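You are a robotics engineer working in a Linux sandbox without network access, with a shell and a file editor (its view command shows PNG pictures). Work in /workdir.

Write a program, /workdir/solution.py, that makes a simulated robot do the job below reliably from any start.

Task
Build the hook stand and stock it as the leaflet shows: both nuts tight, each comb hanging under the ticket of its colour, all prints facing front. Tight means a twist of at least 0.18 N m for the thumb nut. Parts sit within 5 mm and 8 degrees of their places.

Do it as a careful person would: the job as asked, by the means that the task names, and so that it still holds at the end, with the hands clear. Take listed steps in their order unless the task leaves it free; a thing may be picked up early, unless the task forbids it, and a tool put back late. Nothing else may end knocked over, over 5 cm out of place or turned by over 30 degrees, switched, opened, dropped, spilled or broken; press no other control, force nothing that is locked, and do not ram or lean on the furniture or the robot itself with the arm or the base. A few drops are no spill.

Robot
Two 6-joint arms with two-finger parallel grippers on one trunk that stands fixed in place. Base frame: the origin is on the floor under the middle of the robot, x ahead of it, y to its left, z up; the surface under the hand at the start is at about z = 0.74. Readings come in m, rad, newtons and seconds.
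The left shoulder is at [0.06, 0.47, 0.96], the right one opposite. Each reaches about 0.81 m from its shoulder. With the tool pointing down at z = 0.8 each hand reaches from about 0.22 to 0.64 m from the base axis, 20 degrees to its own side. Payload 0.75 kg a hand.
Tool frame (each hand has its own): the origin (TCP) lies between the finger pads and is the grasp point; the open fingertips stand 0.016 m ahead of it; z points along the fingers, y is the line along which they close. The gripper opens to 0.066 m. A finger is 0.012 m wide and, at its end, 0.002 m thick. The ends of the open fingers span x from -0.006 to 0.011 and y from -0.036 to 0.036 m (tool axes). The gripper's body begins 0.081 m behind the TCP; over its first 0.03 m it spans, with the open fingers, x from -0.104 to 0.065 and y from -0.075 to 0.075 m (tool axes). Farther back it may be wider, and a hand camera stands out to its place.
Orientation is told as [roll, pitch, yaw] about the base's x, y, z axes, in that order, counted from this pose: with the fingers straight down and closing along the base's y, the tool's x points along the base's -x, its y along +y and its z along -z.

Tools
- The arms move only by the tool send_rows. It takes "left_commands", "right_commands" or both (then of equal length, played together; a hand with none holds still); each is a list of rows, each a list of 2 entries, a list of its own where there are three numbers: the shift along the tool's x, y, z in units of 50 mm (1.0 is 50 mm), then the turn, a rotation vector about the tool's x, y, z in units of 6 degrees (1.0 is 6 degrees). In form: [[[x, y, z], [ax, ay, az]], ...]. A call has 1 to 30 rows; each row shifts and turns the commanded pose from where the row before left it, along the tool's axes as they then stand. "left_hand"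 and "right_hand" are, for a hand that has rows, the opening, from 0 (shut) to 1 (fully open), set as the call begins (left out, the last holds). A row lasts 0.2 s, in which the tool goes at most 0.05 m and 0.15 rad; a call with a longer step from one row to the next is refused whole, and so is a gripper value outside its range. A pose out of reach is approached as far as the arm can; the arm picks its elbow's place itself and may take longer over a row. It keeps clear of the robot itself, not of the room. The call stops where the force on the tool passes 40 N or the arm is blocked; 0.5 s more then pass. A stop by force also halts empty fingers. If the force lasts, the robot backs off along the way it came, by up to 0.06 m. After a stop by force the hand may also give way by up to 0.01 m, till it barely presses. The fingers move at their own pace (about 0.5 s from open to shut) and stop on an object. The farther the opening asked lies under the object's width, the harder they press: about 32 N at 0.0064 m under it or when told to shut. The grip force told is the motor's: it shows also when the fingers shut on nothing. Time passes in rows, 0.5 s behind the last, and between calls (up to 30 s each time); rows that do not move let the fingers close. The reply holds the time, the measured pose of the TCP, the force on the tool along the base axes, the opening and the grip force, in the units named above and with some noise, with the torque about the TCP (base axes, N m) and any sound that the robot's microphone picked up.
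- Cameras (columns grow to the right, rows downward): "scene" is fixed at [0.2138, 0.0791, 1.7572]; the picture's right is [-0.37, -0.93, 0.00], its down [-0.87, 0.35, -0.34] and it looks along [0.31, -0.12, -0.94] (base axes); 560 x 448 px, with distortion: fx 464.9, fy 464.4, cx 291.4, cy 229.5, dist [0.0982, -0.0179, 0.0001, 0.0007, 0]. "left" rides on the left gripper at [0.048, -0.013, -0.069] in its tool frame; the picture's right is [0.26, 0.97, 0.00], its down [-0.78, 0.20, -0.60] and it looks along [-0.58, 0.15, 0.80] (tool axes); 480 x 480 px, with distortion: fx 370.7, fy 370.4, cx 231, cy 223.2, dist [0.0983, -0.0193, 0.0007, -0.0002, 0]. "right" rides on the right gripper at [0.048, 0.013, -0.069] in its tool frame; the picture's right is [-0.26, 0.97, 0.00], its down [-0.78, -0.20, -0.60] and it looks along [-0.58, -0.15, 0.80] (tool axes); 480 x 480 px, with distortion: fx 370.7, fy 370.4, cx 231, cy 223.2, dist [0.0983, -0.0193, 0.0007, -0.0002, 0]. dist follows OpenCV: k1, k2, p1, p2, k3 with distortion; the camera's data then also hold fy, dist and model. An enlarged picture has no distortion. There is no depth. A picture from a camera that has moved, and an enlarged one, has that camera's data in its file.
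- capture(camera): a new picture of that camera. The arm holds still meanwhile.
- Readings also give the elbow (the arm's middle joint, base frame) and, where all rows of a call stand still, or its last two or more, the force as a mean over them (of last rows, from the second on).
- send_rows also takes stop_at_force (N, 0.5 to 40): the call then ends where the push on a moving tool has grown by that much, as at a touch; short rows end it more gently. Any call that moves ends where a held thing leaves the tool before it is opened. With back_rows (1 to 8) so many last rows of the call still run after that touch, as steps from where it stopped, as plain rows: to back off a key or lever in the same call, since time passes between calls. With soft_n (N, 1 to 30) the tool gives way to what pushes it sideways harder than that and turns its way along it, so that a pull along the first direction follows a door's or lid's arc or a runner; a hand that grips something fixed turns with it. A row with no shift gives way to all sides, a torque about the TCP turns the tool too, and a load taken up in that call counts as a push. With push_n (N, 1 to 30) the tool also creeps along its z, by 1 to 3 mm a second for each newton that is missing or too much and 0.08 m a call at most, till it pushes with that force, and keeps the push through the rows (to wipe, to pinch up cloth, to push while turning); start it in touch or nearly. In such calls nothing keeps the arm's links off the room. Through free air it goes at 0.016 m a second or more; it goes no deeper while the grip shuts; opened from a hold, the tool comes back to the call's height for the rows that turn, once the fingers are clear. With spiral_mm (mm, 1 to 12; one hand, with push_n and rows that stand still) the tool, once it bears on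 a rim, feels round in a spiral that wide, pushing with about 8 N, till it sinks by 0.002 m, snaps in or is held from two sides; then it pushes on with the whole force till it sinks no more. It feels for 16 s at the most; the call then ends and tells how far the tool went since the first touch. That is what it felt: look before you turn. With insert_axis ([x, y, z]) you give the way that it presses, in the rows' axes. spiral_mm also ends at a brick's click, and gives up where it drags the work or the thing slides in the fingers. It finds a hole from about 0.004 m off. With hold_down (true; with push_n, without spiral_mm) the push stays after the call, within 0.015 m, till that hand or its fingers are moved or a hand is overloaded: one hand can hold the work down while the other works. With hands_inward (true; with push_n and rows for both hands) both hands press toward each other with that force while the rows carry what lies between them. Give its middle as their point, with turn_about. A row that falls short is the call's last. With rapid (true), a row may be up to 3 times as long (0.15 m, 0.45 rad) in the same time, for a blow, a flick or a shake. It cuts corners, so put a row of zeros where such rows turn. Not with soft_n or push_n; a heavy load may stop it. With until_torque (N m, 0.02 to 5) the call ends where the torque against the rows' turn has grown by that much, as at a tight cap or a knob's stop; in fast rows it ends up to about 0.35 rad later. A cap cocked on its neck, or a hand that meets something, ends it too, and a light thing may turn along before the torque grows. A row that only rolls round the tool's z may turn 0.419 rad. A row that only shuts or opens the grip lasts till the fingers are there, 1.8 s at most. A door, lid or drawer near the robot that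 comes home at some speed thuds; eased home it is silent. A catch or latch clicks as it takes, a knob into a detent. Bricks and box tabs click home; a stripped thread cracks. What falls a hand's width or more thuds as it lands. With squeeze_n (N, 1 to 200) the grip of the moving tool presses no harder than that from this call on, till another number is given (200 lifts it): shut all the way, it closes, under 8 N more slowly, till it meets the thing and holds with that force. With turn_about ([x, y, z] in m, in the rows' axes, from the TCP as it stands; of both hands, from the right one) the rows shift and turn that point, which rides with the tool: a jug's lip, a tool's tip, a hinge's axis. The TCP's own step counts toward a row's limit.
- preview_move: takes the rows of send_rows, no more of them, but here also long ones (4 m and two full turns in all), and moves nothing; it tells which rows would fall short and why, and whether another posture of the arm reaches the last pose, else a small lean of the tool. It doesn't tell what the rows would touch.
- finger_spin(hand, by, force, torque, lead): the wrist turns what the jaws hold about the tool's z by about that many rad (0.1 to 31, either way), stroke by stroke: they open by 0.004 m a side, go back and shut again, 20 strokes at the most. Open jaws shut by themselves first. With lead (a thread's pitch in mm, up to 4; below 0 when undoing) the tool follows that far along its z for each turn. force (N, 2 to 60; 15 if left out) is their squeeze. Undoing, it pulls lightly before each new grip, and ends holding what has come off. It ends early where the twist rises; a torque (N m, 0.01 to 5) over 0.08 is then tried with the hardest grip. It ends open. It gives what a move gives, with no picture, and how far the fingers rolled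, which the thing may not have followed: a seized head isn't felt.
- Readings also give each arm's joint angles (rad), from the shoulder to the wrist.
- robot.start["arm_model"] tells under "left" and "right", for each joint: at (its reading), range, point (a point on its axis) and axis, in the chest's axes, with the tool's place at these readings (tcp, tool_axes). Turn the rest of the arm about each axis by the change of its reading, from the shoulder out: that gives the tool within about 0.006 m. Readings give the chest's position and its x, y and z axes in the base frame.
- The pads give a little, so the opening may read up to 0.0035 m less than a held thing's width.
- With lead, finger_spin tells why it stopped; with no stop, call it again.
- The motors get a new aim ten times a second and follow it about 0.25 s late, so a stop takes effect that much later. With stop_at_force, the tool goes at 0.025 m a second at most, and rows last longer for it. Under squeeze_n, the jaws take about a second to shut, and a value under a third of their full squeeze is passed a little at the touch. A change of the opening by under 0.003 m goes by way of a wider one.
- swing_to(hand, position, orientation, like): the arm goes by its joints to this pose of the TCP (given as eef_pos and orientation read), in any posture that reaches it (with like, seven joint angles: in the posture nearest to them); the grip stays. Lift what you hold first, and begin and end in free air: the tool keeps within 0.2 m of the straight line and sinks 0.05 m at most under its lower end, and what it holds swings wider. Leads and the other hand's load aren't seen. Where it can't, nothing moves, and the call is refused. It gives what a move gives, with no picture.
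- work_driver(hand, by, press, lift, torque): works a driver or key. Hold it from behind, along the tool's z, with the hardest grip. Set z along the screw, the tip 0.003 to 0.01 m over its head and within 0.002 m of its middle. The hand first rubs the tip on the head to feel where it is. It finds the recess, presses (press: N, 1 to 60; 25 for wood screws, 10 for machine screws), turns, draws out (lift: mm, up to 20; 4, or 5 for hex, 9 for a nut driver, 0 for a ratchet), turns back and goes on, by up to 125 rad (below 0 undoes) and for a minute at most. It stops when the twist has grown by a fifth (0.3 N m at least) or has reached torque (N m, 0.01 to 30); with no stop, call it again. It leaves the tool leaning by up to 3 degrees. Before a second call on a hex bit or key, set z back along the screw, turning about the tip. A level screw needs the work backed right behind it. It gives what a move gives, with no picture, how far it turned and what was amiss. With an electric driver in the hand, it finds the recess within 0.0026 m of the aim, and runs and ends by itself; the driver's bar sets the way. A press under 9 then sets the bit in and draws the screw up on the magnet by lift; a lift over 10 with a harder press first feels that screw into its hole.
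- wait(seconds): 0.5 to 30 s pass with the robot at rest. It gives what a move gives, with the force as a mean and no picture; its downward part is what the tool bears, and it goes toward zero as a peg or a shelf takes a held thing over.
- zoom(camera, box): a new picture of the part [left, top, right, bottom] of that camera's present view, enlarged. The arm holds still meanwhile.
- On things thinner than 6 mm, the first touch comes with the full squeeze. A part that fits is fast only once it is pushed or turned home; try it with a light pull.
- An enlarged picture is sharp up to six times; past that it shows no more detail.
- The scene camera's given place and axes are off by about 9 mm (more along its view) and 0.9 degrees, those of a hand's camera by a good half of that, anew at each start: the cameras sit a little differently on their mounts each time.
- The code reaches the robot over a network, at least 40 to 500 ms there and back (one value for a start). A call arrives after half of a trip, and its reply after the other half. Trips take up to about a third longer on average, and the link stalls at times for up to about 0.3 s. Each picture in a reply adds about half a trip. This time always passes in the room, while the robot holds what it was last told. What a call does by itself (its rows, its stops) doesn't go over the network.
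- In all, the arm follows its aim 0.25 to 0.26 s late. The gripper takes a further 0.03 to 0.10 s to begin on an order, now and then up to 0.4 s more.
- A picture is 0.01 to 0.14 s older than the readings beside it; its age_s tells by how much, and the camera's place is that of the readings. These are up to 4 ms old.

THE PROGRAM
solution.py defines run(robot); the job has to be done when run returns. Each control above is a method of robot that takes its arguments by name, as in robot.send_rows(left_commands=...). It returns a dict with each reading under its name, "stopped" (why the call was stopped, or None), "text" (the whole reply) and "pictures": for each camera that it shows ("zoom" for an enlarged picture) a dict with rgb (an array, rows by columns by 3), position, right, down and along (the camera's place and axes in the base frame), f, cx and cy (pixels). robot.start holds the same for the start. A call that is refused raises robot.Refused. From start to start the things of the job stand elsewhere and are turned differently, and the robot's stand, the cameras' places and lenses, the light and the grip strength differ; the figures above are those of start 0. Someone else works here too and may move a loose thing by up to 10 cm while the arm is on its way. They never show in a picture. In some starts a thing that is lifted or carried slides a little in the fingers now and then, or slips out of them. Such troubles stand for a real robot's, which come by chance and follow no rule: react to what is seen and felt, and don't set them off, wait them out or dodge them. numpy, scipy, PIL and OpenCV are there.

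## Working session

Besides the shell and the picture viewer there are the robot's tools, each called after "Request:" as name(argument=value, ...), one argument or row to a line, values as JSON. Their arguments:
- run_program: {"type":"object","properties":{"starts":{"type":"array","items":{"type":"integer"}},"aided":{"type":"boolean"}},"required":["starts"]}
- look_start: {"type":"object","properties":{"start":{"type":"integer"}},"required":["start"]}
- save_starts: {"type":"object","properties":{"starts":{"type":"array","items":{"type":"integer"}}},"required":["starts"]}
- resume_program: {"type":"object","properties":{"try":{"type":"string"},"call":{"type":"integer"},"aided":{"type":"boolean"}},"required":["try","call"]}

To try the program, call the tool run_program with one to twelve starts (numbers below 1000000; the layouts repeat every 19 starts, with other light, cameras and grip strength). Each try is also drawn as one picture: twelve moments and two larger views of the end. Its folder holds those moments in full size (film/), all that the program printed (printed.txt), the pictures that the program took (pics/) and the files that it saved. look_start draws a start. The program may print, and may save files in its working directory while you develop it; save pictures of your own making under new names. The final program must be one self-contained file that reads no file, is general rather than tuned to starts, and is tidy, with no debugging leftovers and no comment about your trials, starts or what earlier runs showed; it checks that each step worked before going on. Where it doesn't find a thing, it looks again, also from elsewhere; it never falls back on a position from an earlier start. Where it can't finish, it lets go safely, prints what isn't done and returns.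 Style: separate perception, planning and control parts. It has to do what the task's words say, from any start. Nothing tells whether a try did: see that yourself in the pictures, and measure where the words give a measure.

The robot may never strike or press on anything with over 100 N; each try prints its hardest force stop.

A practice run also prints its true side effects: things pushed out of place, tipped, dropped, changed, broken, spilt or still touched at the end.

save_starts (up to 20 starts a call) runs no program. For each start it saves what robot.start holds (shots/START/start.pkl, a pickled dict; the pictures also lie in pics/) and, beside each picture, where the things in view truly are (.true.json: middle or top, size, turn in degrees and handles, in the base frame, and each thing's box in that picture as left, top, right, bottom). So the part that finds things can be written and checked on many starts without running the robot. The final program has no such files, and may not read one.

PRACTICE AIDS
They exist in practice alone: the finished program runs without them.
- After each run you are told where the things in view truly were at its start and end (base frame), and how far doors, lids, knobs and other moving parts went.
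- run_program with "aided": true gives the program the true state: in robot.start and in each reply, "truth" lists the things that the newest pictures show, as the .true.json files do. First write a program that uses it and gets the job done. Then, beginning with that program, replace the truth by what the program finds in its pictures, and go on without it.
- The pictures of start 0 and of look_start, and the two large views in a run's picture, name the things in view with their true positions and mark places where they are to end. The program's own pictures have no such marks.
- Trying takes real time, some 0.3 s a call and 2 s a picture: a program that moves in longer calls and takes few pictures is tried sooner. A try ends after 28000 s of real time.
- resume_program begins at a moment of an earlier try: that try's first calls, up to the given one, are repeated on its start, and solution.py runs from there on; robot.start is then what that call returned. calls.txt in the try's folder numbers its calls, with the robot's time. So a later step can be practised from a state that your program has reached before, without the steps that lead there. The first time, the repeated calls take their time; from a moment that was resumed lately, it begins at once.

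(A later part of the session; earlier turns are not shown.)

View /workdir/runs/043_start54/film.png

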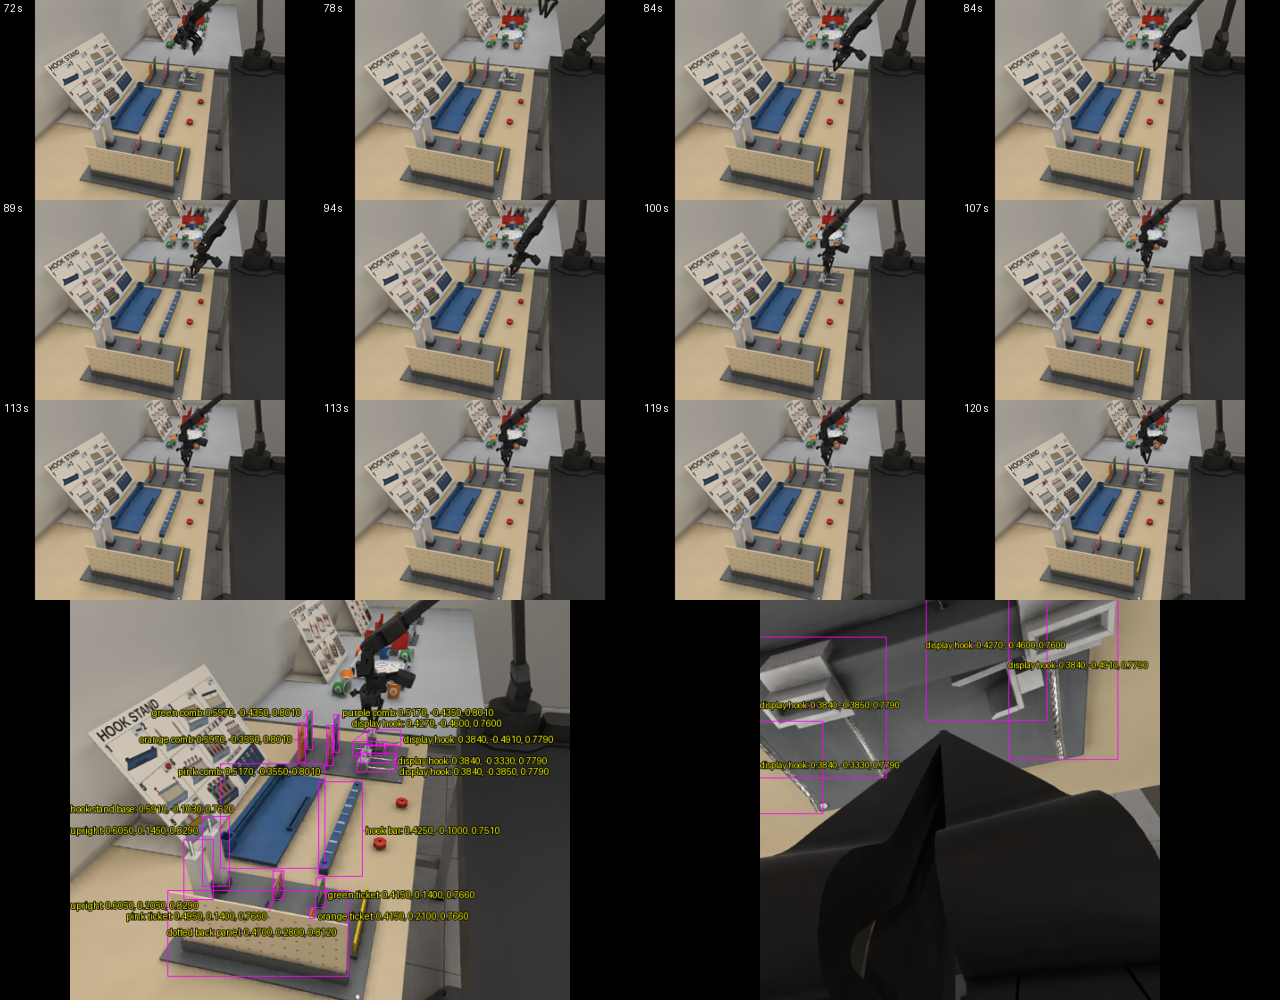

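```bash
cd /workdir; cat src/g_skills.py
```

```text
# ======================================================================================
# Control: taking parts and putting them in
# ======================================================================================

class Hands:
    """Carries out the planner's moves, looking before and after each touch."""
    STROKE, TWIST = 2.7, 0.28

    def __init__(self, world, arms, eyes, planner):
        self.world, self.arms, self.eyes, self.planner = world, arms, eyes, planner

    def go(self, arm, goal, width=None, first=True):
        """Takes an arm to a posture. The other arm makes way if it has to; a tight way is the last resort."""
        planner, widest, other = self.planner, max(arm.width, width or 0), self.planner.other(arm)
        idle = first and not other.held and not other.opening and not self.parked(other)
        crowded = idle and planner.posture(arm, goal, widest).clearance(Blocks.of(other.body), 30 * MM) < 25 * MM
        path = None if crowded else planner.path(arm, goal, widest, 20 * MM)
        if path is None and idle:
            self.go(other, planner.parking(other), first=False)
            path = planner.path(arm, goal, widest, 20 * MM)
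        path = path or planner.path(arm, goal, widest, 8 * MM) or planner.path(arm, goal, widest, 0.0)
        if path is None:
            raise Trouble(f"there is no free way for the {arm.side} arm")
        for joints in path:
            arm.follow([joints], 0.7 if arm.held else 1.0, width)

    def travel(self, arm, T, width=None):
        self.go(arm, arm.calibration.joints_for(T), width)

    def parked(self, arm):
        return np.abs(arm.joints - self.planner.parking(arm)).max() < 0.1

    def park(self, arms):
        for arm in arms:
            if not self.parked(arm):
                self.go(arm, self.planner.parking(arm))

    def approach(self, arm, part, grasp, opening):
        """Brings the open fingers round a part."""
        planned = part.world
        self.travel(arm, planned @ grasp @ back(STANDOFF), max(LOOK_WIDTH, opening))
        for distances in ((24 * MM, 14 * MM), (8 * MM, 3 * MM, 0.0)):
            views = [self.eyes.capture(arm)]
            if not part.place.depth:
                views += self.eyes.zooms(None, [apply(part.world @ grasp, PINCH)], 0.2)
            if not (self.eyes.sight(views, part) or arm.opening or self.eyes.colours_place(views, part)):
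                raise Missing(part)
            shift, turn = gap_between(planned @ grasp, part.world @ grasp)
            if shift > 10 * MM or turn > 12 * DEG:
                raise Moved(f"the {part.name} lies otherwise than thought")
            if not arm.opening:
                arm.opening = opening
                arm.follow(arm.line(part.world @ grasp @ back(STANDOFF - 8 * MM)), 0.5, opening)
            arm.creep(part.world @ grasp @ back(distance) for distance in distances)
        for _ in range(2):
            if np.linalg.norm(apply(arm.hand.world, PINCH) - apply(part.world @ grasp, PINCH)) > 1.8 * MM:
                arm.step_to(part.world @ grasp)

    def grip(self, move):
        arm, part = move.arm, move.part
        self.approach(arm, part, move.grasp, move.openings[0])
        arm.shut()
        if not self.has_hold(move) or arm.width > move.width + 3.5 * MM:
            raise Trouble(f"the fingers did not close on the {part.name} as they should")

    @staticmethod
    def has_hold(move):
        return move.arm.width > max(move.width - 5 * MM, 0.6 * MM)

    def slide(self, moves, way):
        """Draws the base through these poses; the hands aim ahead of it by as much as it takes to move it."""
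        base = self.world.base
        for move in moves:
            self.grip(move)
        holds = {move.arm: inv(base.world) @ move.arm.hand.world for move in moves}
        ahead, limit = np.zeros(6), doubt((35, 35, 0), (0, 0, 10)).sizes
        for T in [*way[1:], *[way[-1]] * 4]:
            free = steer({arm: twisted(T, ahead) @ hold for arm, hold in holds.items()})
            self.world.lay(base, self.held_base(holds))
            error = twist_between(base.world, T)
            if not free or np.linalg.norm(error[:3]) > 35 * MM or self.near(base.world, way[-1], 0.4):
                break
            ahead = np.clip(ahead + 0.6 * error, -limit, limit)
        steer({arm: arm.hand.world for arm in holds})
        for move in moves:
            self.withdraw(move.arm)

    @staticmethod
    def near(T, goal, scale=1.0):
        shift, turn = gap_between(T, goal)
        return shift < 12 * MM * scale and turn < 3 * DEG * scale

    @staticmethod
    def held_base(holds):
        """The level pose of the base that agrees best with the hands that hold it."""
        own = np.array([hold[:3, 3] + side * Y for hold in holds.values() for side in (-0.01, 0.01)])
        seen = np.array([apply(arm.hand.world @ inv(hold), points)
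                         for (arm, hold), points in zip(holds.items(), own.reshape(-1, 2, 3))]).reshape(-1, 3)
        own, seen = (points[:, :2] @ [1, 1j] for points in (own, seen))
        turn = np.angle(np.vdot(own - own.mean(), seen - seen.mean()))
        origin = seen.mean() - own.mean() * np.exp(1j * turn)
        return pose((origin.real, origin.imag, TABLE_HEIGHT), about_z(turn))

    def pick(self, move):
        arm, part = move.arm, move.part
        self.grip(move)
        arm.dock = move.source.turned(part.local)
        self.take_hold(arm, part, move.grasp)
        self.undock(arm)

    def undock(self, arm):
        """Draws a held part out along the way of its place; off a wire it goes in short steps."""
        part, place, hand = arm.held, arm.dock, arm.hand.world
        now = max(place.progress(part), 0)
        if place.play > 1:
            self.glide(arm, part, place, [*np.arange(now + 3.4 * MM, place.depth + 8 * MM, 8 * MM), place.length])
        else:
            lifts = [shifted(hand, place.offset(s) - place.offset(now)) for s in place.marks[place.marks > now]]
            arm.follow(arm.line(*lifts), 0.25)
        arm.dock = arm.opening = None

    @staticmethod
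    def take_hold(arm, part, grasp):
        """Notes that a part is held: the pads have centred it and turned it square to themselves."""
        part.attach(arm.hand)
        part.place, part.seated, arm.held = None, False, part
        error = twist_between(pose(PINCH), part.local @ grasp @ pose(PINCH)) * [1, 0, 1, 0, 1, 0]
        part.local = twisted(pose(PINCH), error) @ inv(grasp @ pose(PINCH))

    @staticmethod
    def withdraw(arm):
        opening, arm.opening = arm.opening, None
        arm.set_width(opening)
        arm.follow(arm.line(arm.hand.world @ back(STANDOFF)), 0.35)

    def watch(self, arm, part, place, wide):
        """Measures a held part against a place with all three cameras."""
        eyes, watcher = self.eyes, self.planner.other(arm)
        tips = (apply(part.world, part.tips) + apply(place.pose(place.depth), part.tips)) / 2
        views = eyes.zooms(None, tips, eyes.FIELD) + eyes.zooms(watcher, tips, eyes.FIELD)
        views += [eyes.capture(watcher)] if wide else []
        views += [eyes.capture(arm)]
        if not eyes.sight(views, part, None if place.parent is self.world.table else place.parent):
            raise Missing(part)

    @staticmethod
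    def offsets(part, place):
        """How far each tip of a held part lies beside the way."""
        return apply(part.world, part.tips) - apply(place.pose(place.progress(part)), part.tips)

    def glide(self, arm, part, place, distances):
        """Steps along the way; a small error is only partly taken out, lest the sticky joints hunt."""
        point = apply(part.local, part.tips.mean(0))
        lean = min(0.5 * DEG, 0.5 * MM / (np.ptp(part.tips, axis=0).max() / 2 + 1e-6))

        def aim(distance):
            error = self.offsets(part, place).mean(0)
            return shifted(place.pose(distance), 0.2 * error * (np.linalg.norm(error) < 1.5 * MM)) @ inv(part.local)

        arm.creep(map(aim, distances), point, lean)

    def line_up(self, arm, part, place):
        """Brings a held part to just before the mouth of a place."""
        for attempt in range(4):
            steps = place.depth + np.array([30, 20, 13, 8.5, 5.5, 3.5]) * MM
            self.glide(arm, part, place, steps[steps < place.progress(part) - MM])
            if not attempt:
                self.watch(arm, part, place, False)
            for left in (3, 2, 1, 0):
                error, distance = np.linalg.norm(self.offsets(part, place), axis=1).max(), place.progress(part)
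                if error < (0.8 + 0.25 * attempt) * MM * place.play:
                    return
                if left and distance > place.depth + 0.8 * MM:
                    self.glide(arm, part, place, [max(distance - MM, place.depth + 0.3 * MM)])
            self.glide(arm, part, place, [place.depth + 14 * MM])
        raise Trouble(f"the {part.name} could not be lined up")

    def push_home(self, arm, part, place):
        """Goes on along the way till the part is home or stuck, and eases off; gives the distance that is left."""
        stalls, lag = 0, arm.lag
        for _ in range(30):
            before = place.progress(part)
            inside = place.depth - before
            step = 3 * MM * (1 + stalls) if inside < 5 * MM or stalls else np.clip(before - MM, 3 * MM, 9 * MM)
            if place.play > 1:
                self.glide(arm, part, place, [max(before - step, 2.4 * MM)])
            elif inside < 1.5 * MM:
                self.glide(arm, part, place, [before - step])
            else:
                arm.step_to(shifted(arm.hand.world, place.offset(before - step) - place.offset(before)))
            after = place.progress(part)
            if place.play > 1 and after < 4.4 * MM and np.linalg.norm(self.offsets(part, place)) < 1.6 * MM:
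                return 0.0
            stalls = stalls + 1 if before - after < MM else 0
            lag = lag if stalls else arm.lag
            if stalls >= (1 if after < 1.5 * MM else 2 if part.kind == "nut" else 3) or after < -1.5 * MM:
                break
        if stalls:
            arm.ease(lag)
        return place.progress(part)

    def probe(self, arm, nut, place):
        """A nut has hardly any lead-in, so it is tried with light touches farther and farther round the stud."""
        for k in range(1, 8):
            aside = place.turned(shifted(place.seat, about_z(2.4 * k) @ X * 0.75 * MM * k ** 0.5))
            self.glide(arm, nut, aside, place.depth + np.array([5, 3.5, 2.5]) * MM)
            if self.push_home(arm, nut, aside) < place.depth - 2 * MM:
                return True
        return False

    def insert(self, arm, part, place):
        watcher, tried = self.planner.other(arm), None
        enough = place.depth - 2 * MM if part.kind == "nut" else 3 * MM * max(place.play - 0.5, 1)
        for attempt in range(4):
            if attempt % 2 == 0:
                lookout = self.planner.lookout(watcher, part, place, tried)
                if lookout is not None:
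                    self.travel(watcher, lookout, watcher.FULL_WIDTH)
                tried = watcher.hand.world
            self.watch(arm, part, place, True)
            self.line_up(arm, part, place)
            if self.push_home(arm, part, place) < enough or (part.kind == "nut" and self.probe(arm, part, place)):
                return
            self.watch(arm, part, place, False)
            if place.progress(part) < enough:
                return
            self.glide(arm, part, place, np.arange(place.progress(part), place.depth + 14 * MM, 7 * MM)[1:])
        raise Trouble(f"the {part.name} does not go in")

    def set_down(self, arm, part, place):
        views = [self.eyes.capture(arm)] + self.eyes.close_up(part)
        if not self.eyes.sight(views, part):
            raise Missing(part)
        self.glide(arm, part, place, [12 * MM, 6 * MM])
        self.push_home(arm, part, place)

    def start_thread(self, arm, nut, place):
        self.park([self.planner.other(arm)])
        arm.roll(self.STROKE, 0.25, until_torque=0.15)
        self.world.put(nut, place, place.pose(place.progress(nut)))
        arm.held = arm.dock = None

    def regrip(self, move, angle, squeeze):
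        """Opens the fingers round a nut, turns the wrist back to an angle and shuts them on the stud's axis."""
        arm, nut = move.arm, move.part
        arm.set_width(arm.opening)
        arm.roll(angle)
        aim = nut.world @ at(yaw=wrap(yaw_of(arm.hand.world @ inv(move.grasp)) - yaw_of(nut.world)) / DEG) @ move.grasp
        for _ in range(2):
            if np.linalg.norm((aim - arm.hand.world)[:3, 3] * [1, 1, 0.6]) > 1.8 * MM:
                arm.step_to(aim, PINCH * UP, 1.5 * DEG)
        arm.shut(squeeze)
        if arm.width < move.width - 6 * MM:
            raise Missing(nut)

    def tighten(self, move, least_turns):
        """Spins a nut down with light, long strokes of the wrist, and pulls it tight with a slow one."""
        arm, nut, spun = move.arm, move.part, 0.0
        for _ in range(14):
            self.regrip(move, -self.STROKE, 12)
            binds = arm.roll(self.STROKE, 0.3, until_torque=0.1)
            turns = (arm.joints[5] + self.STROKE) / (2 * np.pi)
            spun += turns
            nut.world = nut.place.pose(max(nut.place.progress(nut) - turns * PITCH * MM, MM))
            if binds:
                self.regrip(move, np.clip(arm.joints[5], -2.0, 1.2), 200)
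                if arm.roll(arm.command[5] + 1.1, 0.04, until_torque=self.TWIST):
                    break
        else:
            raise Trouble("the nut does not get tight")
        if spun < least_turns:
            raise Trouble("the nut binds before it is down")
        nut.world, nut.seated = nut.place.pose(), True
        self.withdraw(arm)

    @staticmethod
    def righting(arm, sign, hand, beyond):
        """Poses in which the front finger pushes a sign that leans in its slot upright, and so far beyond.

        The hand leans over more as it goes, so that its body comes no nearer to the combs.
        """
        slot = sign.place.pose()
        tip = PINCH + np.array([0, -np.sign(hand[:3, 1] @ slot[:3, 0]) * arm.opening / 2, 5 * MM])
        goal = apply(slot, np.array([beyond - 2 * MM, apply(inv(slot) @ hand, tip)[1], 28 * MM]))
        twist = np.concatenate([goal - apply(hand, tip), -10 * DEG * slot[:3, 1]])
        return [twisted(hand @ pose(tip), twist * share) @ pose(-tip) for share in (0.3, 0.6, 0.85, 1.0)]

    def release(self, arm):
        """Lets a held part go in the place where it is docked; one that went in aslant is nudged till it drops."""
        part, place, held_at, hand, opening = arm.held, arm.dock, arm.held.world, arm.hand.world, arm.opening
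        if place.depth:
            self.world.put(part, place.rest or place)
        else:
            self.world.lay(part, shifted(place.pose(), self.offsets(part, place).mean(0)))
        arm.held = arm.dock = None
        for attempt in range(3 if place.rest else 1):
            if place.rest:
                arm.opening = opening
                arm.set_width(opening)
                way = self.righting(arm, part, hand, (2 + 3 * attempt) * MM)
                arm.creep([way[0] @ back(distance * MM) for distance in (30, 18, 8) if attempt] + way)
            self.withdraw(arm)
            if self.check(arm, part, held_at):
                break

    def check(self, arm, part, held_at):
        """Looks at a part that was just let go, and tells whether it sits well."""
        eyes, points = self.eyes, apply(part.world, np.vstack([part.shape.middle, part.tips]))
        views = eyes.zooms(None, points, eyes.FIELD) + [eyes.capture(arm)]
        views += eyes.zooms(self.planner.other(arm), points, eyes.FIELD) if part.place.depth else []
        if not eyes.sight(views, part, or_at=held_at):
            raise Missing(part)
        part.seated = part.place.holds(part)
        return part.seated

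    def deliver(self, move):
        arm, part, place = move.arm, move.part, move.place
        self.travel(arm, place.pose(place.length) @ inv(part.local))
        arm.dock, arm.opening = place, move.openings[1]
        if not place.depth:
            self.set_down(arm, part, place)
        else:
            self.insert(arm, part, place)
        if part.kind == "nut" and place.depth:
            self.start_thread(arm, part, place)
            self.tighten(move, 0.7 * THREAD_TURNS)
        else:
            self.release(arm)

    def carry(self, move):
        """Takes a part to a place. A nut that is on its stud already is eased by a stroke and screwed down again."""
        arm, part = move.arm, move.part
        if part.kind == "nut" and part.place.depth:
            self.approach(arm, part, move.grasp, move.openings[0])
            self.regrip(move, self.STROKE, 200)
            arm.roll(-self.STROKE, 0.15)
            self.tighten(move, 0.0)
        else:
            self.pick(move)
            self.deliver(move)

    def disengage(self, move):
        """After a mishap, gets the hands clear of the places; a part that is caught in one is left there."""
        for arm in self.arms:
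            part = arm.held
            if part and not self.has_hold(move):
                self.world.lose(part)
                arm.held = arm.dock = None
                arm.opening = None if arm.opening is None else arm.width
            elif part and arm.dock and arm.dock.progress(part) < max(arm.dock.depth - 3 * MM, 3 * MM):
                self.release(arm)
            elif part and arm.dock:
                self.undock(arm)
            if not arm.held and arm.opening:
                self.withdraw(arm)
```

```bash
cd /workdir; cat src/h_job.py
```

```text
# ======================================================================================
# The job
# ======================================================================================

class Job:
    """Goes through the leaflet's steps. After a mishap it frees the hands, looks round and carries on from there."""
    MOST_STEPS, MOST_MISHAPS_IN_A_ROW, MOST_LOADED_SLIDES = 130, 9, 4

    def __init__(self, robot):
        self.world, self.arms = World(), [Arm(robot, side) for side in ("left", "right")]
        self.eyes = Eyes(robot, self.world, self.arms)
        self.planner = Planner(self.world, self.arms, self.eyes)
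        self.hands = Hands(self.world, self.arms, self.eyes, self.planner)
        self.mishaps = Trouble, robot.Refused
        self.move, self.doubted, self.in_a_row = None, set(), 0
        self.surveyed, self.uncalibrated, self.looked, self.inspected = False, list(self.arms), False, False
        self.loaded_slides = 0

    def survey(self):
        world, eyes = self.world, self.eyes
        for arm in self.arms:
            arm.follow([self.planner.parking(arm)], width=arm.FULL_WIDTH)
        views = eyes.find_kit()
        eyes.check_holders(views)
        for part in world.parts:
            if not part.parent and eyes.locate(views, part) < eyes.SURE:
                self.doubted.add(part)
        self.surveyed = True

    def calibrate(self, arm):
        looks = []
        for T in self.planner.inspections(arm):
            self.hands.travel(arm, T, arm.FULL_WIDTH)
            looks.append((self.eyes.capture(arm), arm.joints))
        seen = self.eyes.calibrate(arm, looks)
        self.hands.park([arm])
        if not seen:
            raise Trouble(f"the {arm.side} hand's camera does not see the kit")
        self.uncalibrated.remove(arm)

    def follow_base(self):
        """Finds where the base stands now; the arms make way for the scene camera only as far as they must."""
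        free = [arm for arm in self.arms if not arm.held]
        for arms, least in (([], self.eyes.SURE), (free, self.eyes.SURE), (self.arms, self.eyes.SEEN)):
            self.hands.park(arms)
            if self.eyes.follow_base(least):
                return
        raise Missing(self.world.base)

    def look_round(self):
        """Checks the base, the loose parts and the doubted ones with the hands away, and looks for what is lost."""
        world, eyes = self.world, self.eyes
        if world.base.parent:
            self.follow_base()
        self.hands.park(self.arms)
        if world.base in self.doubted and not world.load(world.base):
            world.lose(world.base)
        views, unsure = eyes.overview(), []
        for part in world.known():
            if not part.place.depth and part is not world.base and eyes.absent(eyes.close_up(part), part):
                world.lose(part)
            elif part.place.depth and part in self.doubted and not part.tight:
                unsure += [part] * (eyes.absent(views, part) or (world.on_stand(part) and not part.seated))
        self.review(unsure)
        lost = [part for part in world.parts if not part.parent]
        for part in lost:
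            if eyes.locate(views, part) < eyes.SURE:
                self.look_closer(part)
                views = eyes.overview()
        self.review([part for part in lost if world.on_stand(part)])
        self.doubted, self.looked = set(), True

    def review(self, parts):
        """Looks with all cameras at how parts sit in their places, and at what they carry.

        A part that is not seen there is lost, unless what rests on it is still in place.
        """
        world, eyes, lookers, views = self.world, self.eyes, [], []
        parts = set(parts)
        for part in world.parts:
            parts.update(world.burden(part) if part in parts else ())
        parts = [part for part in world.parts if part in parts and not part.tight]
        if not parts:
            return
        points = [apply(part.world, part.shape.middle) for part in parts]
        for arm in self.arms:
            if (T := self.planner.vantage(arm, parts)) is not None:
                self.hands.travel(arm, T, arm.FULL_WIDTH)
                lookers.append(arm)
        for arm in lookers:
            views += [eyes.capture(arm)] + eyes.zooms(arm, points, 0.2)
        views += eyes.zooms(None, points, 0.2)
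        seen = eyes.measure(views, parts[::-1]).seen
        for part in parts[::-1]:
            if world.burden(part):
                part.seated = True
            elif seen[part] < eyes.SEEN and not eyes.sight(views, part):
                world.lose(part)
            else:
                part.seated = part.place.holds(part, 1.25 if part.seated else 1.0)
        self.hands.park(self.arms)

    def look_closer(self, part):
        """Looks for a part with the hands' cameras: first where it may have been glimpsed, then all over."""
        world, eyes = self.world, self.eyes
        glimpse = part.parent and part.place.turned(part.local)
        for arm, point in self.planner.rounds(glimpse and apply(part.world, part.shape.middle)):
            T = self.planner.overlook(arm, point)
            if T is not None:
                self.hands.travel(arm, T, arm.FULL_WIDTH)
                view = eyes.capture(arm)
                world.lose(part)
                eyes.measure([view])
                if eyes.search([view], part) > eyes.SURE:
                    break
                world.lose(part)
        if glimpse and not part.parent:
            world.put(part, glimpse)
        self.hands.park(self.arms)

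    def base_astray(self):
        """Whether the base has to be slid; once it carries parts, only if it is far off, and not over and over."""
        base, goal = self.world.base, self.planner.base_goal()
        if not self.world.load(base):
            return not self.hands.near(base.world, goal)
        return not self.hands.near(base.world, goal, 3.0) and self.loaded_slides < self.MOST_LOADED_SLIDES

    def move_base(self):
        world, planner, eyes = self.world, self.planner, self.eyes
        if not self.looked:
            return self.look_round()
        self.loaded_slides += bool(world.load(world.base))
        if move := planner.clearing(planner.base_way()):
            return self.carry(move)
        moves, way = planner.slide(planner.base_way())
        self.move = moves[0]
        self.hands.slide(moves, way)
        views = eyes.zooms(None, [world.base.world[:3, 3]], 0.45) + [eyes.capture(move.arm) for move in moves]
        if eyes.measure(views, [world.base], 3.0).seen[world.base] < eyes.SEEN:
            raise Missing(world.base)

    def carry(self, move):
        self.move = move
        self.hands.carry(move)
        self.looked = self.inspected = False

    def open_places(self):
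        """The leaflet's places that are not yet properly filled, in order, each with the parts that may fill it."""
        world = self.world
        for kind in world.STEPS[1:]:
            places = world.targets(kind)[::-1 if kind in ("upright", "ticket") else 1]
            homes = [place and world.home(place, kind) for place in places]
            for i, place in enumerate(places):
                if not homes[i]:
                    sitting = [place and world.sitting(place, kind) for place in places]
                    taken = sitting if kind == "nut" else homes[:i]
                    parts = [part for part in world.of_kind(kind) if part not in taken]
                    parts = [sitting[i]] if sitting[i] else parts
                    yield kind, place, {part: 1.5 * (part in homes) for part in parts
                                        if part.parent and place and part.colour == place.colour}

    def fill(self, kind, place, parts):
        moves = [move._replace(cost=move.cost + extra) for part, extra in parts.items()
                 if (move := self.planner.route(part, [place]))]
        if not moves:
            self.doubted.update(parts)
            raise Trouble(f"no {kind} can be brought to its place")
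        self.carry(min(moves, key=lambda move: move.cost))

    def inspect(self):
        """Looks the finished stand over; what no longer sits well has to be done again."""
        self.follow_base()
        self.hands.park(self.arms)
        self.review([part for part in self.world.parts if part.kind in ("hook", "sign")])
        self.inspected = True

    def advance(self):
        """Does the next thing that is to be done; tells whether there was one."""
        world = self.world
        self.hands.disengage(self.move)
        if not self.surveyed:
            self.survey()
        elif self.uncalibrated:
            self.calibrate(self.uncalibrated[0])
        elif self.move and self.move.arm.held:
            self.follow_base()
            self.move = self.planner.unloading(self.move, self.in_a_row < 2)
            self.hands.deliver(self.move)
        elif self.doubted:
            self.look_round()
        elif not world.base.parent:
            raise Missing(world.base)
        elif opening := next(self.open_places(), None):
            if not world.load(world.base) and (move := self.planner.tidying()):
                self.carry(move)
            elif self.base_astray():
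                self.move_base()
            else:
                self.fill(*opening)
            self.in_a_row = 0
        elif not self.inspected:
            self.inspect()
        else:
            return False
        return True

    def note(self, mishap):
        print(f"Mishap: {mishap}.")
        self.in_a_row += 1
        if not isinstance(mishap, Moved):
            self.doubted.update([self.world.base, getattr(mishap, "part", self.world.base)])
            if self.move:
                self.doubted.update(link for link in [self.move.part, *self.move.place.parent.chain()]
                                    if link in self.world.parts)
                self.planner.failed.append(self.move)

    def work(self):
        for _ in range(self.MOST_STEPS):
            try:
                if not self.advance():
                    return
            except self.mishaps as mishap:
                self.note(mishap)
                if self.in_a_row > self.MOST_MISHAPS_IN_A_ROW:
                    return

    def leave(self):
        """Puts down what is still held, takes the hands away and tells what is not done."""
        steps = [lambda: self.hands.disengage(self.move)]
        if self.move and self.move.arm.held:
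            steps.append(lambda: self.move.arm.held and self.hands.deliver(self.planner.unloading(self.move, False)))
        for step in steps + [lambda arm=arm: self.hands.park([arm]) for arm in self.arms]:
            try:
                step()
            except self.mishaps as mishap:
                print(f"Mishap: {mishap}.")
        missing = [kind for kind, _, _ in self.open_places()]
        print("Not in place: " + ", ".join(missing) + "." if missing else "The stand is built and stocked.")


def run(robot):
    job = Job(robot)
    try:
        job.work()
    finally:
        job.leave()
```

```bash
cd /workdir; cat src/b_parts.py
```

```text
# ======================================================================================
# The kit and the grippers, in millimetres. A part's x points to the stand's back, z up.
# ======================================================================================

TABLE_HEIGHT = 0.74
ROOM_GREY = np.array([150.0, 148.0, 138.0])
BLUE, STEEL, WHITE, CHROME = (62, 108, 160), (200, 203, 200), (195, 198, 194), (155, 155, 150)
HOLDER, MAT, WOOD, BOARD = (78, 80, 80), (100, 106, 108), (205, 190, 150), (250, 228, 180)
YELLOW, RED, BLACK, PAPER = (235, 205, 40), (160, 40, 36), (46, 46, 43), (235, 232, 220)
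COLOURS = {"green": (25, 125, 65), "pink": (215, 105, 150), "orange": (225, 120, 45), "purple": (115, 65, 170)}
PALETTE = (BLUE, YELLOW, RED, *COLOURS.values())

PLATE_TOP, SOCKET_TOP, GROOVE_TOP, SLOT_TOP = 14.0, 44.0, 31.6, 23.9
POST_X, POST_Y, SLOT_X = 42.8, 150.0, -61.2
POST_LENGTH, STUD_TOP, BAR_HEIGHT = 135.0, 166.0, 20.0
NUT_HEIGHT, PITCH, THREAD_TURNS = 16.3, 1.0, 6.2
SEATS = dict(zip(COLOURS, (102.0, 34.0, -34.0, -102.0)))
RIBS = (-120, -84, -52, -16, 16, 52, 84, 120)
HOOK_FLOOR, HOOK_TOP, HOOK_LEG = 2.0, 13.1, 26.9
WIRE_Z, WIRE_BEND, WIRE_TIP = -18.8, -70.0, (-83.5, 0.0, -14.3)
CARD_HEIGHT, HOLE_LOW, HOLE_TOP = 110.0, 81.0, 92.0
COMB_X = -50.0
SIGN_LEAN = 17 * DEG  # keeps the gripper's body off the combs while the sign goes in
MAT_TOP, RAIL_X, RAIL_TOP = 6.0, -0.3, 46.1

# Places in the kit's frame, which lies on the table between the two mats.
TABLE_FRONT, TABLE_END, MAT_X, MATS_Y = -165, -500, (-110, 214.2), ((200.3, 405), (-414.7, -210.4))
UPRIGHT_HOLDERS = ((185, 245), (185, 305))
TICKET_HOLDERS = ((-5, 240), (75, 240), (-5, 310), (75, 310))
COMB_HOLDERS = ((179.8, -335), (99.8, -255), (179.8, -255), (99.8, -335))
HOOK_HOLDERS = (-233, -285, -337, -389)
PANEL_HOLDER, SIGN_HOLDER = (50, 380), (-85, 275)


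def base_shape():
    plate = Solid([(x * (72.5 - cut), y * (170 - cut), z) for x in (-1, 1) for y in (-1, 1)
                   for cut, z in ((0.6, 2.5), (0, 3.1), (0, PLATE_TOP - 1.2), (1.2, PLATE_TOP))], BLUE)
    solids = [plate, box(span(58), span(155), (0, 2.5), BLACK, edges=False)]
    for y in (POST_Y, -POST_Y):
        solids += pocket((POST_X, y), (10.45, 10.45), 3.8, (PLATE_TOP, SOCKET_TOP), (1.3, 2.4), BLUE)
    solids += pocket((POST_X, 0), (2.05, 135.7), 3.8, (PLATE_TOP, GROOVE_TOP), (1.2, 2.4), BLUE, ends=False)
    return Shape(solids + pocket((SLOT_X, 0), (2.4, 60.5), 3.9, (PLATE_TOP, SLOT_TOP), (1.4, 2.2), BLUE))


def bar_shape():
    ribs = [prism([(y - 1.5, 20), (y + 1.5, 20), (y + 1.5, 21.2), (y + 0.4, 23), (y - 0.4, 23), (y - 1.5, 21.2)],
                  0, span(9), STEEL) for y in RIBS]
    holes = [(circle(4.4, (0, y, BAR_HEIGHT))[::-1], UP, (30, 45, 60)) for y in (POST_Y, -POST_Y)]
    return Shape([box(span(9.9), span(164), (0, BAR_HEIGHT), BLUE)] + ribs, holes)


def nut_shape():
    angles = (np.arange(8) + 0.5) * np.pi / 4
    grip = prism(np.column_stack([np.cos(angles), np.sin(angles)]) * 14.1, 2, (4.3, NUT_HEIGHT), RED, smooth=np.pi)
    return Shape([grip, rod((0, 0, 0), (0, 0, 4.3), 9, RED)],
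                 [(circle(3.2, (0, 0, NUT_HEIGHT), 8)[::-1], UP, (50, 25, 22))])


def hook_shape():
    legs = [prism([(side * 13.4, 0), (side * 10.4, 0), (side * 10.4, 3 - drop), (side * 12.4, -drop),
                   (side * 13.4, -drop)], 1, span(14), WHITE) for side, drop in ((-1, HOOK_LEG), (1, 12))]
    bend = WIRE_BEND, 0, WIRE_Z
    wire = [rod((-13.4, 0, WIRE_Z), bend, 1.9, CHROME), rod(bend, WIRE_TIP, 1.9, CHROME)]
    return Shape([box(span(13.4), span(14), (0, HOOK_FLOOR), WHITE)] + legs + wire
                 + pocket((0, 0), (1.9, 10.4), 3.4, (HOOK_FLOOR, HOOK_TOP), (1.25, 2.15), WHITE))


def comb_shape(colour):
    card, knee = span(1.15), HOLE_TOP - 3
    solids = [box(card, span(26), (0, HOLE_LOW), colour), box(card, span(26), (HOLE_TOP, CARD_HEIGHT), colour),
              box((-5, -1.15), span(15), (12, 71), colour, edges=False)]
    for side in (-1, 1):
        solids.append(box(card, (side * 5.5, side * 26), (HOLE_LOW, knee), colour))
        solids.append(prism([(side * 26, knee), (side * 5.5, knee), (side * 2.5, HOLE_TOP), (side * 26, HOLE_TOP)],
                            0, card, colour))
    return Shape(solids)


def ticket_shape(colour):
    return Shape([box(span(1.4), span(23), (13.7, 41), colour), box(span(1.4), span(10), (0, 13.7), colour)])


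def holder(middle, half, wall, top):
    return pocket(middle, half, wall, (MAT_TOP, top), (0.01, 0.01), HOLDER)


def left_mat_shape():
    solids = [box(MAT_X, MATS_Y[0], (0, MAT_TOP), MAT)]
    for middle in UPRIGHT_HOLDERS:
        solids += holder(middle, (11.2, 11.2), 2.8, 26)
    for middle in TICKET_HOLDERS:
        solids += holder(middle, (2.2, 11.2), 2.7, 16.1)
    return Shape(solids + holder(SIGN_HOLDER, (2.4, 61), 2.9, 15.8) + holder(PANEL_HOLDER, (132.2, 1.9), 2.8, 32))


def right_mat_shape():
    solids = [box(MAT_X, MATS_Y[1], (0, MAT_TOP), MAT),
              box(span(9.5, RAIL_X), (-406.6, -215.3), (MAT_TOP, RAIL_TOP - 0.6), HOLDER)]
    for middle in COMB_HOLDERS:
        solids += holder(middle, (1.8, 27.2), 2.7, 21.2)
    return Shape(solids)


def finger_shape(side):
    """One finger in the tool's axes, with its tip's inner face at y = 0."""
    blade = Solid([(x, side * y, 16) for x in (-1.3, 8.7) for y in (-0.1, 1.3)]
                  + [(x, side * y, -28) for x in (-17.2, 17.4) for y in (4.4, 21.1)], BLACK)
    neck = Solid([(x, side * y, -28) for x in (-17.2, 17.4) for y in (4.4, 21.1)]
                 + [(x, side * y, -40) for x in (-22.5, 27) for y in (5.5, 26)], BLACK, edges=False)
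    return Shape([blade, neck, box((-26, 27), (side * 5.5, side * 26), (-70, -40), BLACK, edges=False)])


def hand_shape(side):
    plain = {"colour": BLACK, "edges": False}
    return Shape([box((-21, 20), span(76), (-102, -68), **plain), box((-30, 30), span(42), (-102, -68), **plain),
                  box((-36, 22), span(22), (-135, -80), **plain), box((-108, -36), span(23), (-138, -86), **plain),
                  box(span(33), span(33), (-215, -135), **plain), box((41, 66), span(13, -side * 16), (-94, -69), **plain)])


SHAPES = {
    "base": base_shape(), "bar": bar_shape(), "nut": nut_shape(), "hook": hook_shape(),
    "upright": Shape([box(span(9.95), span(9.95), (0, POST_LENGTH), STEEL),
                      rod((0, 0, POST_LENGTH), (0, 0, STUD_TOP - 1), 2.9, STEEL)]),
    "panel": Shape([box(span(1.5), span(131), (0, 132), BOARD)]),
    "sign": Shape([box(span(2), span(60), (0, 35.8), YELLOW)]),
    **{f"{name} comb": comb_shape(colour) for name, colour in COLOURS.items()},
    **{f"{name} ticket": ticket_shape(colour) for name, colour in COLOURS.items()},
    "left mat": left_mat_shape(), "right mat": right_mat_shape(),
    "left hand": hand_shape(1), "right hand": hand_shape(-1),
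    "first finger": finger_shape(1), "second finger": finger_shape(-1),
    "upper arm": Shape([box((-85, 30), span(35), (-30, 335), BLACK, edges=False)]),
    "forearm": Shape([box(span(30), span(38), (-30, 330), BLACK, edges=False)]),
    "table": Shape([box((TABLE_FRONT, 470), (TABLE_END, 1200), (-30, 0), WOOD, edges=False)]),
    "keep out": Shape([prism([(250, 0), (480, 0), (480, 290), (415, 290)], 1, (-360, 340), PAPER),
                       box((470, 520), span(900), (0, 900), PAPER), box((-200, 470), (535, 900), (0, 110), PAPER),
                       box((-200, 470), (-900, -560), (0, 110), PAPER)]),
    "head room": Shape([box(span(72), span(72), (80, 200), BLACK)]),
    "platform": Shape([box((-300, 180), span(600), (600, 835), BLACK)]),
}

X, Y = np.eye(3)[:2]
PINCH = np.array([3.2, 0.0, 11.0]) * MM

# Where the fingertips can pinch a part: the point, the line along which they close, the width there, and a cost.
Site = namedtuple("Site", "point axis width cost")
# What the job needs to know of a kind of part: its sites, the points that go in first, how many turns about z
# leave it as it is, and how much it minds being held off its balance.
Kind = namedtuple("Kind", "sites tips turns weight")
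KINDS = {
    "base": Kind([Site((POST_X, y, 22), X, 11.7, 0.0) for y in (-115, -60, 0, 60, 115)]
                 + [Site((POST_X, y, 24.5), about_y(lean * DEG) @ X, 15, 1.5) for y in (-115, -60, 60, 115)
                    for lean in (-20, 20)]
                 + [Site((SLOT_X, y, 21), X, 12.6, 0.2) for y in (-45, 0, 45)]
                 + [Site((POST_X, y, z), axis, 28.5, cost) for y in (POST_Y, -POST_Y)
                    for z, axis, cost in ((32, X, 0.0), (40.5, Y, 0.8))],
                 [(0, 170, 0), (0, -170, 0)], 1, 0.0),
    "upright": Kind([Site((0, 0, z), axis, 20, cost) for z, cost in ((122, 0.0), (100, 0.1)) for axis in (X, Y)],
                    [(0, 0, 0)], 4, 1.0),
    "panel": Kind([Site((0, y, 118), X, 3, 0.0) for y in (-50, -25, 0, 25, 50)], [(0, 131, 0), (0, -131, 0)], 1, 1.0),
    "bar": Kind([Site((0, y, 12), X, 19.8, 0.0) for y in (-34, 0, 34)], [(0, POST_Y, 0), (0, -POST_Y, 0)], 2, 1.5),
    "nut": Kind([Site((0, 0, 11.5), X, 27.5, 0.0)], [(0, 0, 0)], 8, 0.0),
    "hook": Kind([Site((0, 0, -2), X, 26.8, 0.0), Site((0, 0, 9.5), Y, 27.6, 0.1)]
                 + [Site((0, y, -4), X, 26.8, 0.2) for y in (8, -8)], [(0, 14, -12), (0, -14, -12)], 1, 0.1),
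    "comb": Kind([Site((0, y, 101), X, 2.3, 0.0) for y in (-15, 15)] + [Site((0, 0, 101), Y, 52, 0.6)],
                 [(0, 0, 86.5)], 1, 0.1),
    "ticket": Kind([Site((0, 0, 31), X, 2.8, 0.0), Site((0, 0, 32), Y, 46, 0.5)], [(0, 10, 0), (0, -10, 0)], 1, 0.0),
    "sign": Kind([Site((0, y, 30), X, 4, abs(y) / 60) for y in range(-44, 45, 8)], [(0, 60, 0), (0, -60, 0)], 1, 0.2),
}
FLAT = ("panel", "comb", "ticket", "sign")


class Part(Frame):
    """A part of the kit. Its place is None while it is held or lost.

    It is seated once it was seen to sit well; a nut, once it was felt to be tight.
    """

    def __init__(self, name):
        super().__init__(name, np.eye(4), None, SHAPES[name])
        self.colour, _, self.kind = name.rpartition(" ")
        self.tips = np.array(KINDS[self.kind].tips) * MM
        self.turns = [at(yaw=360 * k / KINDS[self.kind].turns) for k in range(KINDS[self.kind].turns)]
        self.place, self.seated = None, False
        self.lies = []
        for T in sorted(self.shape.resting_poses(), key=tilt_of):
            if all((T @ turn)[2, :3] @ known[2, :3] < 0.99 for known in self.lies for turn in self.turns):
                self.lies.append(T)

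    @property
    def tight(self):
        return self.kind == "nut" and self.seated


class Missing(Trouble):
    def __init__(self, part):
        super().__init__(f"the {part.name} is not where it should be")
        self.part = part


class Moved(Trouble):
    """A part was found a little way off, so the move has to be planned anew."""


class Place:
    """Where a part can sit. Its way leads from the seat into free air, in the parent's axes.

    The part is caught as long as it is less than depth along that way; play is its room there, against a slot's.
    Where the hand cannot bring a part all the way, rest is the place that it slips into when it is let go.
    """

    def __init__(self, parent, seat, depth=0.0, way=None, colour="", play=1.0, rest=None):
        self.parent, self.seat, self.depth, self.colour, self.play = parent, seat, depth * MM, colour, play
        self.rest = rest
        self.way = np.array([(0, 0, 0), *(way or [(0, 0, depth + 20)])]) * MM
        self.marks = np.append(0, np.cumsum(np.linalg.norm(np.diff(self.way, axis=0), axis=1)))
        self.length = self.marks[-1]

    def offset(self, distance):
        """The shift from the seat at this distance along the way, in the base's axes."""
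        shift = np.array([np.interp(distance, self.marks, axis) for axis in self.way.T])
        return self.parent.world[:3, :3] @ (shift + min(distance, 0) * unit(self.way[1]))

    def pose(self, distance=0.0):
        return shifted(self.parent.world @ self.seat, self.offset(distance))

    def turned(self, seat):
        """The same place for a part that sits in it like this."""
        place = copy.copy(self)
        place.seat = seat
        return place

    def progress(self, part):
        """How far along the way the part's tips are."""
        tip, distances = part.tips.mean(0), np.arange(-0.01, self.length, 0.25 * MM)
        shift = self.parent.world[:3, :3].T @ (apply(part.world, tip) - apply(self.pose(), tip))
        way = np.column_stack([np.interp(distances, self.marks, axis) for axis in self.way.T])
        way += np.minimum(distances, 0)[:, None] * unit(self.way[1])
        return distances[np.linalg.norm(way - shift, axis=1).argmin()]

    def misfit(self, part):
        """Distance and angle between a part and the seat, in the best of its equal turns."""
        seats = [self.pose() @ turn for turn in part.turns]
        turn, seat = min(((gap_between(seat, part.world)[1], seat) for seat in seats), key=lambda entry: entry[0])
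        points = part.tips if part.kind == "comb" else np.vstack([part.tips, part.shape.middle])
        return np.linalg.norm(apply(seat, points) - apply(part.world, points), axis=1).max(), turn

    def holds(self, part, slack=1.0):
        """Whether a part sits here as it should."""
        if part.kind == "nut":
            return part.tight
        shift, turn = self.misfit(part)
        rise = abs(part.world[2, 3] - self.pose()[2, 3])
        lean = 7.5 * DEG if part.kind in ("ticket", "sign") else 6 * DEG
        return bool(shift < 4.0 * MM * slack and rise < 2.5 * MM * slack and turn < lean * slack)


class World:
    """The table with the kit on it, as far as it is known."""
    NAMES = ["base", "upright", "upright", "panel", "bar", "nut", "nut", "hook", "hook", "hook", "hook",
             *(f"{colour} {kind}" for kind in ("comb", "ticket") for colour in COLOURS), "sign"]
    STEPS = ["base", "upright", "panel", "bar", "nut", "hook", "comb", "ticket", "sign"]

    def __init__(self):
        self.table = Frame("table", pose(UP * TABLE_HEIGHT), None, SHAPES["table"])
        self.mats = [Frame(name, np.eye(4), self.table, SHAPES[name]) for name in ("left mat", "right mat")]
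        self.bounds = [Frame("keep out", np.eye(4), self.table, SHAPES["keep out"]),
                       Frame("platform", np.eye(4), None, SHAPES["platform"])]
        self.parts = [Part(name) for name in self.NAMES]
        self.base = self.parts[0]

    def of_kind(self, kind):
        return [part for part in self.parts if part.kind == kind]

    def known(self):
        return [part for part in self.parts if all(link.parent for link in part.chain() if link in self.parts)]

    def things(self):
        """All that has a known place and can be seen."""
        return [self.table] + self.mats + self.known()

    def load(self, carrier):
        return [part for part in self.parts if part.parent is carrier]

    def burden(self, part):
        """The parts that have to come off before this one can be taken out."""
        above = {"upright": "bar", "panel": "bar", "bar": "nut"}.get(part.kind) if part.parent is self.base else None
        return self.load(part) + [other for other in self.of_kind(above) if self.on_stand(other)]

    def on_stand(self, part):
        return self.base in part.chain()[1:]

    def ground(self, point):
        """The height of the table, mat or base plate under a point."""
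        x, y, _ = apply(inv(self.table.world), point) / MM
        height = MAT_TOP * any(MAT_X[0] < x < MAT_X[1] and low < y < high for low, high in MATS_Y)
        if self.base.parent and (np.abs(apply(inv(self.base.world), point)) < self.base.shape.high)[:2].all():
            height = PLATE_TOP
        return TABLE_HEIGHT + height * MM

    def put(self, part, place, T=None):
        """Notes a part's place. On the stand, its axes are those of its equal turns that face the front."""
        part.parent, part.place, part.seated = place.parent, place, False
        part.world = place.pose() if T is None else T
        if place.parent is not self.table:
            part.local = min((part.local @ turn for turn in part.turns), key=lambda local: abs(yaw_of(local)))

    def spot(self, T):
        """The place of a part that lies loose in this pose."""
        return Place(self.table, inv(self.table.world) @ T)

    def lay(self, part, T):
        self.put(part, self.spot(T))

    @staticmethod
    def settle(part):
        """A part that is seen within a hair of its seat's height rests on that seat."""
        if part.place and part.place.depth:
            rise = part.local[2, 3] - part.place.seat[2, 3]
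            part.local = shifted(part.local, -UP * rise * (abs(rise) < 2 * MM))

    def lose(self, part):
        """Notes that a part's place is unknown; only the base keeps its load."""
        for other in self.load(part) if part is not self.base else ():
            self.lose(other)
        part.parent, part.place, part.seated = None, None, False

    def holders(self, kind):
        """The places in which parts of this kind come."""
        seats, depth = {
            "upright": ([at(*spot, MAT_TOP) for spot in UPRIGHT_HOLDERS], 20),
            "panel": ([at(*PANEL_HOLDER, MAT_TOP, 90)], 26),
            "hook": ([at(RAIL_X, y, RAIL_TOP) for y in HOOK_HOLDERS], 27),
            "comb": ([at(*spot, MAT_TOP) @ pose(rotation=about_y(-1.5 * DEG)) for spot in COMB_HOLDERS], 15.2),
            "ticket": ([at(*spot, MAT_TOP) for spot in TICKET_HOLDERS], 10.1),
            "sign": ([at(*SIGN_HOLDER, MAT_TOP)], 9.8),
        }.get(kind, ([], 0))
        return [Place(self.table, seat, depth) for seat in seats]

    def targets(self, kind):
        """The places of this kind on the stand, from left to right; None where what carries them is missing."""
        base = self.base
        if kind == "sign":
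            slot = Place(base, at(SLOT_X, 0, PLATE_TOP), SLOT_TOP - PLATE_TOP)
            leaning = at(SLOT_X + 0.2, 0, PLATE_TOP + 4) @ pose(rotation=about_y(-SIGN_LEAN))
            return [Place(base, leaning, 6.4, [(0, 0, 12), (-12, 0, 34)], rest=slot)]
        if kind in ("upright", "panel", "bar"):
            return {
                "upright": [Place(base, at(POST_X, y, PLATE_TOP), SOCKET_TOP - PLATE_TOP) for y in (POST_Y, -POST_Y)],
                "panel": [Place(base, at(POST_X, 0, PLATE_TOP), GROOVE_TOP - PLATE_TOP, [(0, 0, 38), (-36, 0, 42)])],
                "bar": [Place(base, at(POST_X, 0, PLATE_TOP + POST_LENGTH), STUD_TOP - POST_LENGTH)],
            }[kind]
        carrier = {"nut": "upright", "hook": "bar", "comb": "hook", "ticket": "hook"}[kind]
        carriers = [place and self.sitting(place, carrier) for place in self.targets(carrier)]
        if kind == "nut":
            seat, depth = at(0, 0, POST_LENGTH + BAR_HEIGHT), STUD_TOP - POST_LENGTH - BAR_HEIGHT
            return [upright and Place(upright, seat, depth) for upright in carriers]
        if kind == "hook":
            way = [(0, 0, 16), (-2, 0, 24), (-2, 0, 45)]
            return [carriers[0] and Place(carriers[0], at(0, y, BAR_HEIGHT), 12, way) for y in SEATS.values()]
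        if kind == "ticket":
            return [hook and Place(hook, at(0, 0, HOOK_FLOOR), HOOK_TOP - HOOK_FLOOR, colour=colour)
                    for hook, colour in zip(carriers, COLOURS)]
        seat, tip, rise = at(COMB_X, 0, WIRE_Z + 1.9 - HOLE_TOP), WIRE_TIP[0] - COMB_X, WIRE_TIP[2] - WIRE_Z
        way = [(-3, 0, 3.4), (WIRE_BEND - COMB_X, 0, 3.4), (tip, 0, 3.4 + rise), (tip - 22, 0, 3.4 + rise)]
        return [hook and Place(hook, seat, 4.6 - tip, way, colour, 2.2) for hook, colour in zip(carriers, COLOURS)]

    def finished(self, base_pose):
        """A world like this one in which the stand is complete."""
        world = World()
        world.table.local = self.table.local
        world.lay(world.base, base_pose)
        for kind in self.STEPS[1:]:
            for part, place in zip(world.of_kind(kind), world.targets(kind)):
                world.put(part, place)
        return world

    def sitting(self, place, kind):
        """The part of this kind that was put into a place, if any."""
        for part in self.of_kind(kind):
            if part.place and part.place.depth and part.parent is place.parent:
                if gap_between(part.place.seat, place.seat)[0] < 10 * MM:
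                    return part
        return None

    def home(self, place, kind):
        """The part that fills a place as it should, if any."""
        part = self.sitting(place, kind)
        return part if part and part.seated and part.colour == place.colour else None

    def vacancies(self, kind):
        """The holders and places on the stand in which no part of this kind sits."""
        places = self.holders(kind) + (self.targets(kind) if self.base.parent and kind != "base" else [])
        return [place for place in places if place and not self.sitting(place, kind)]
```

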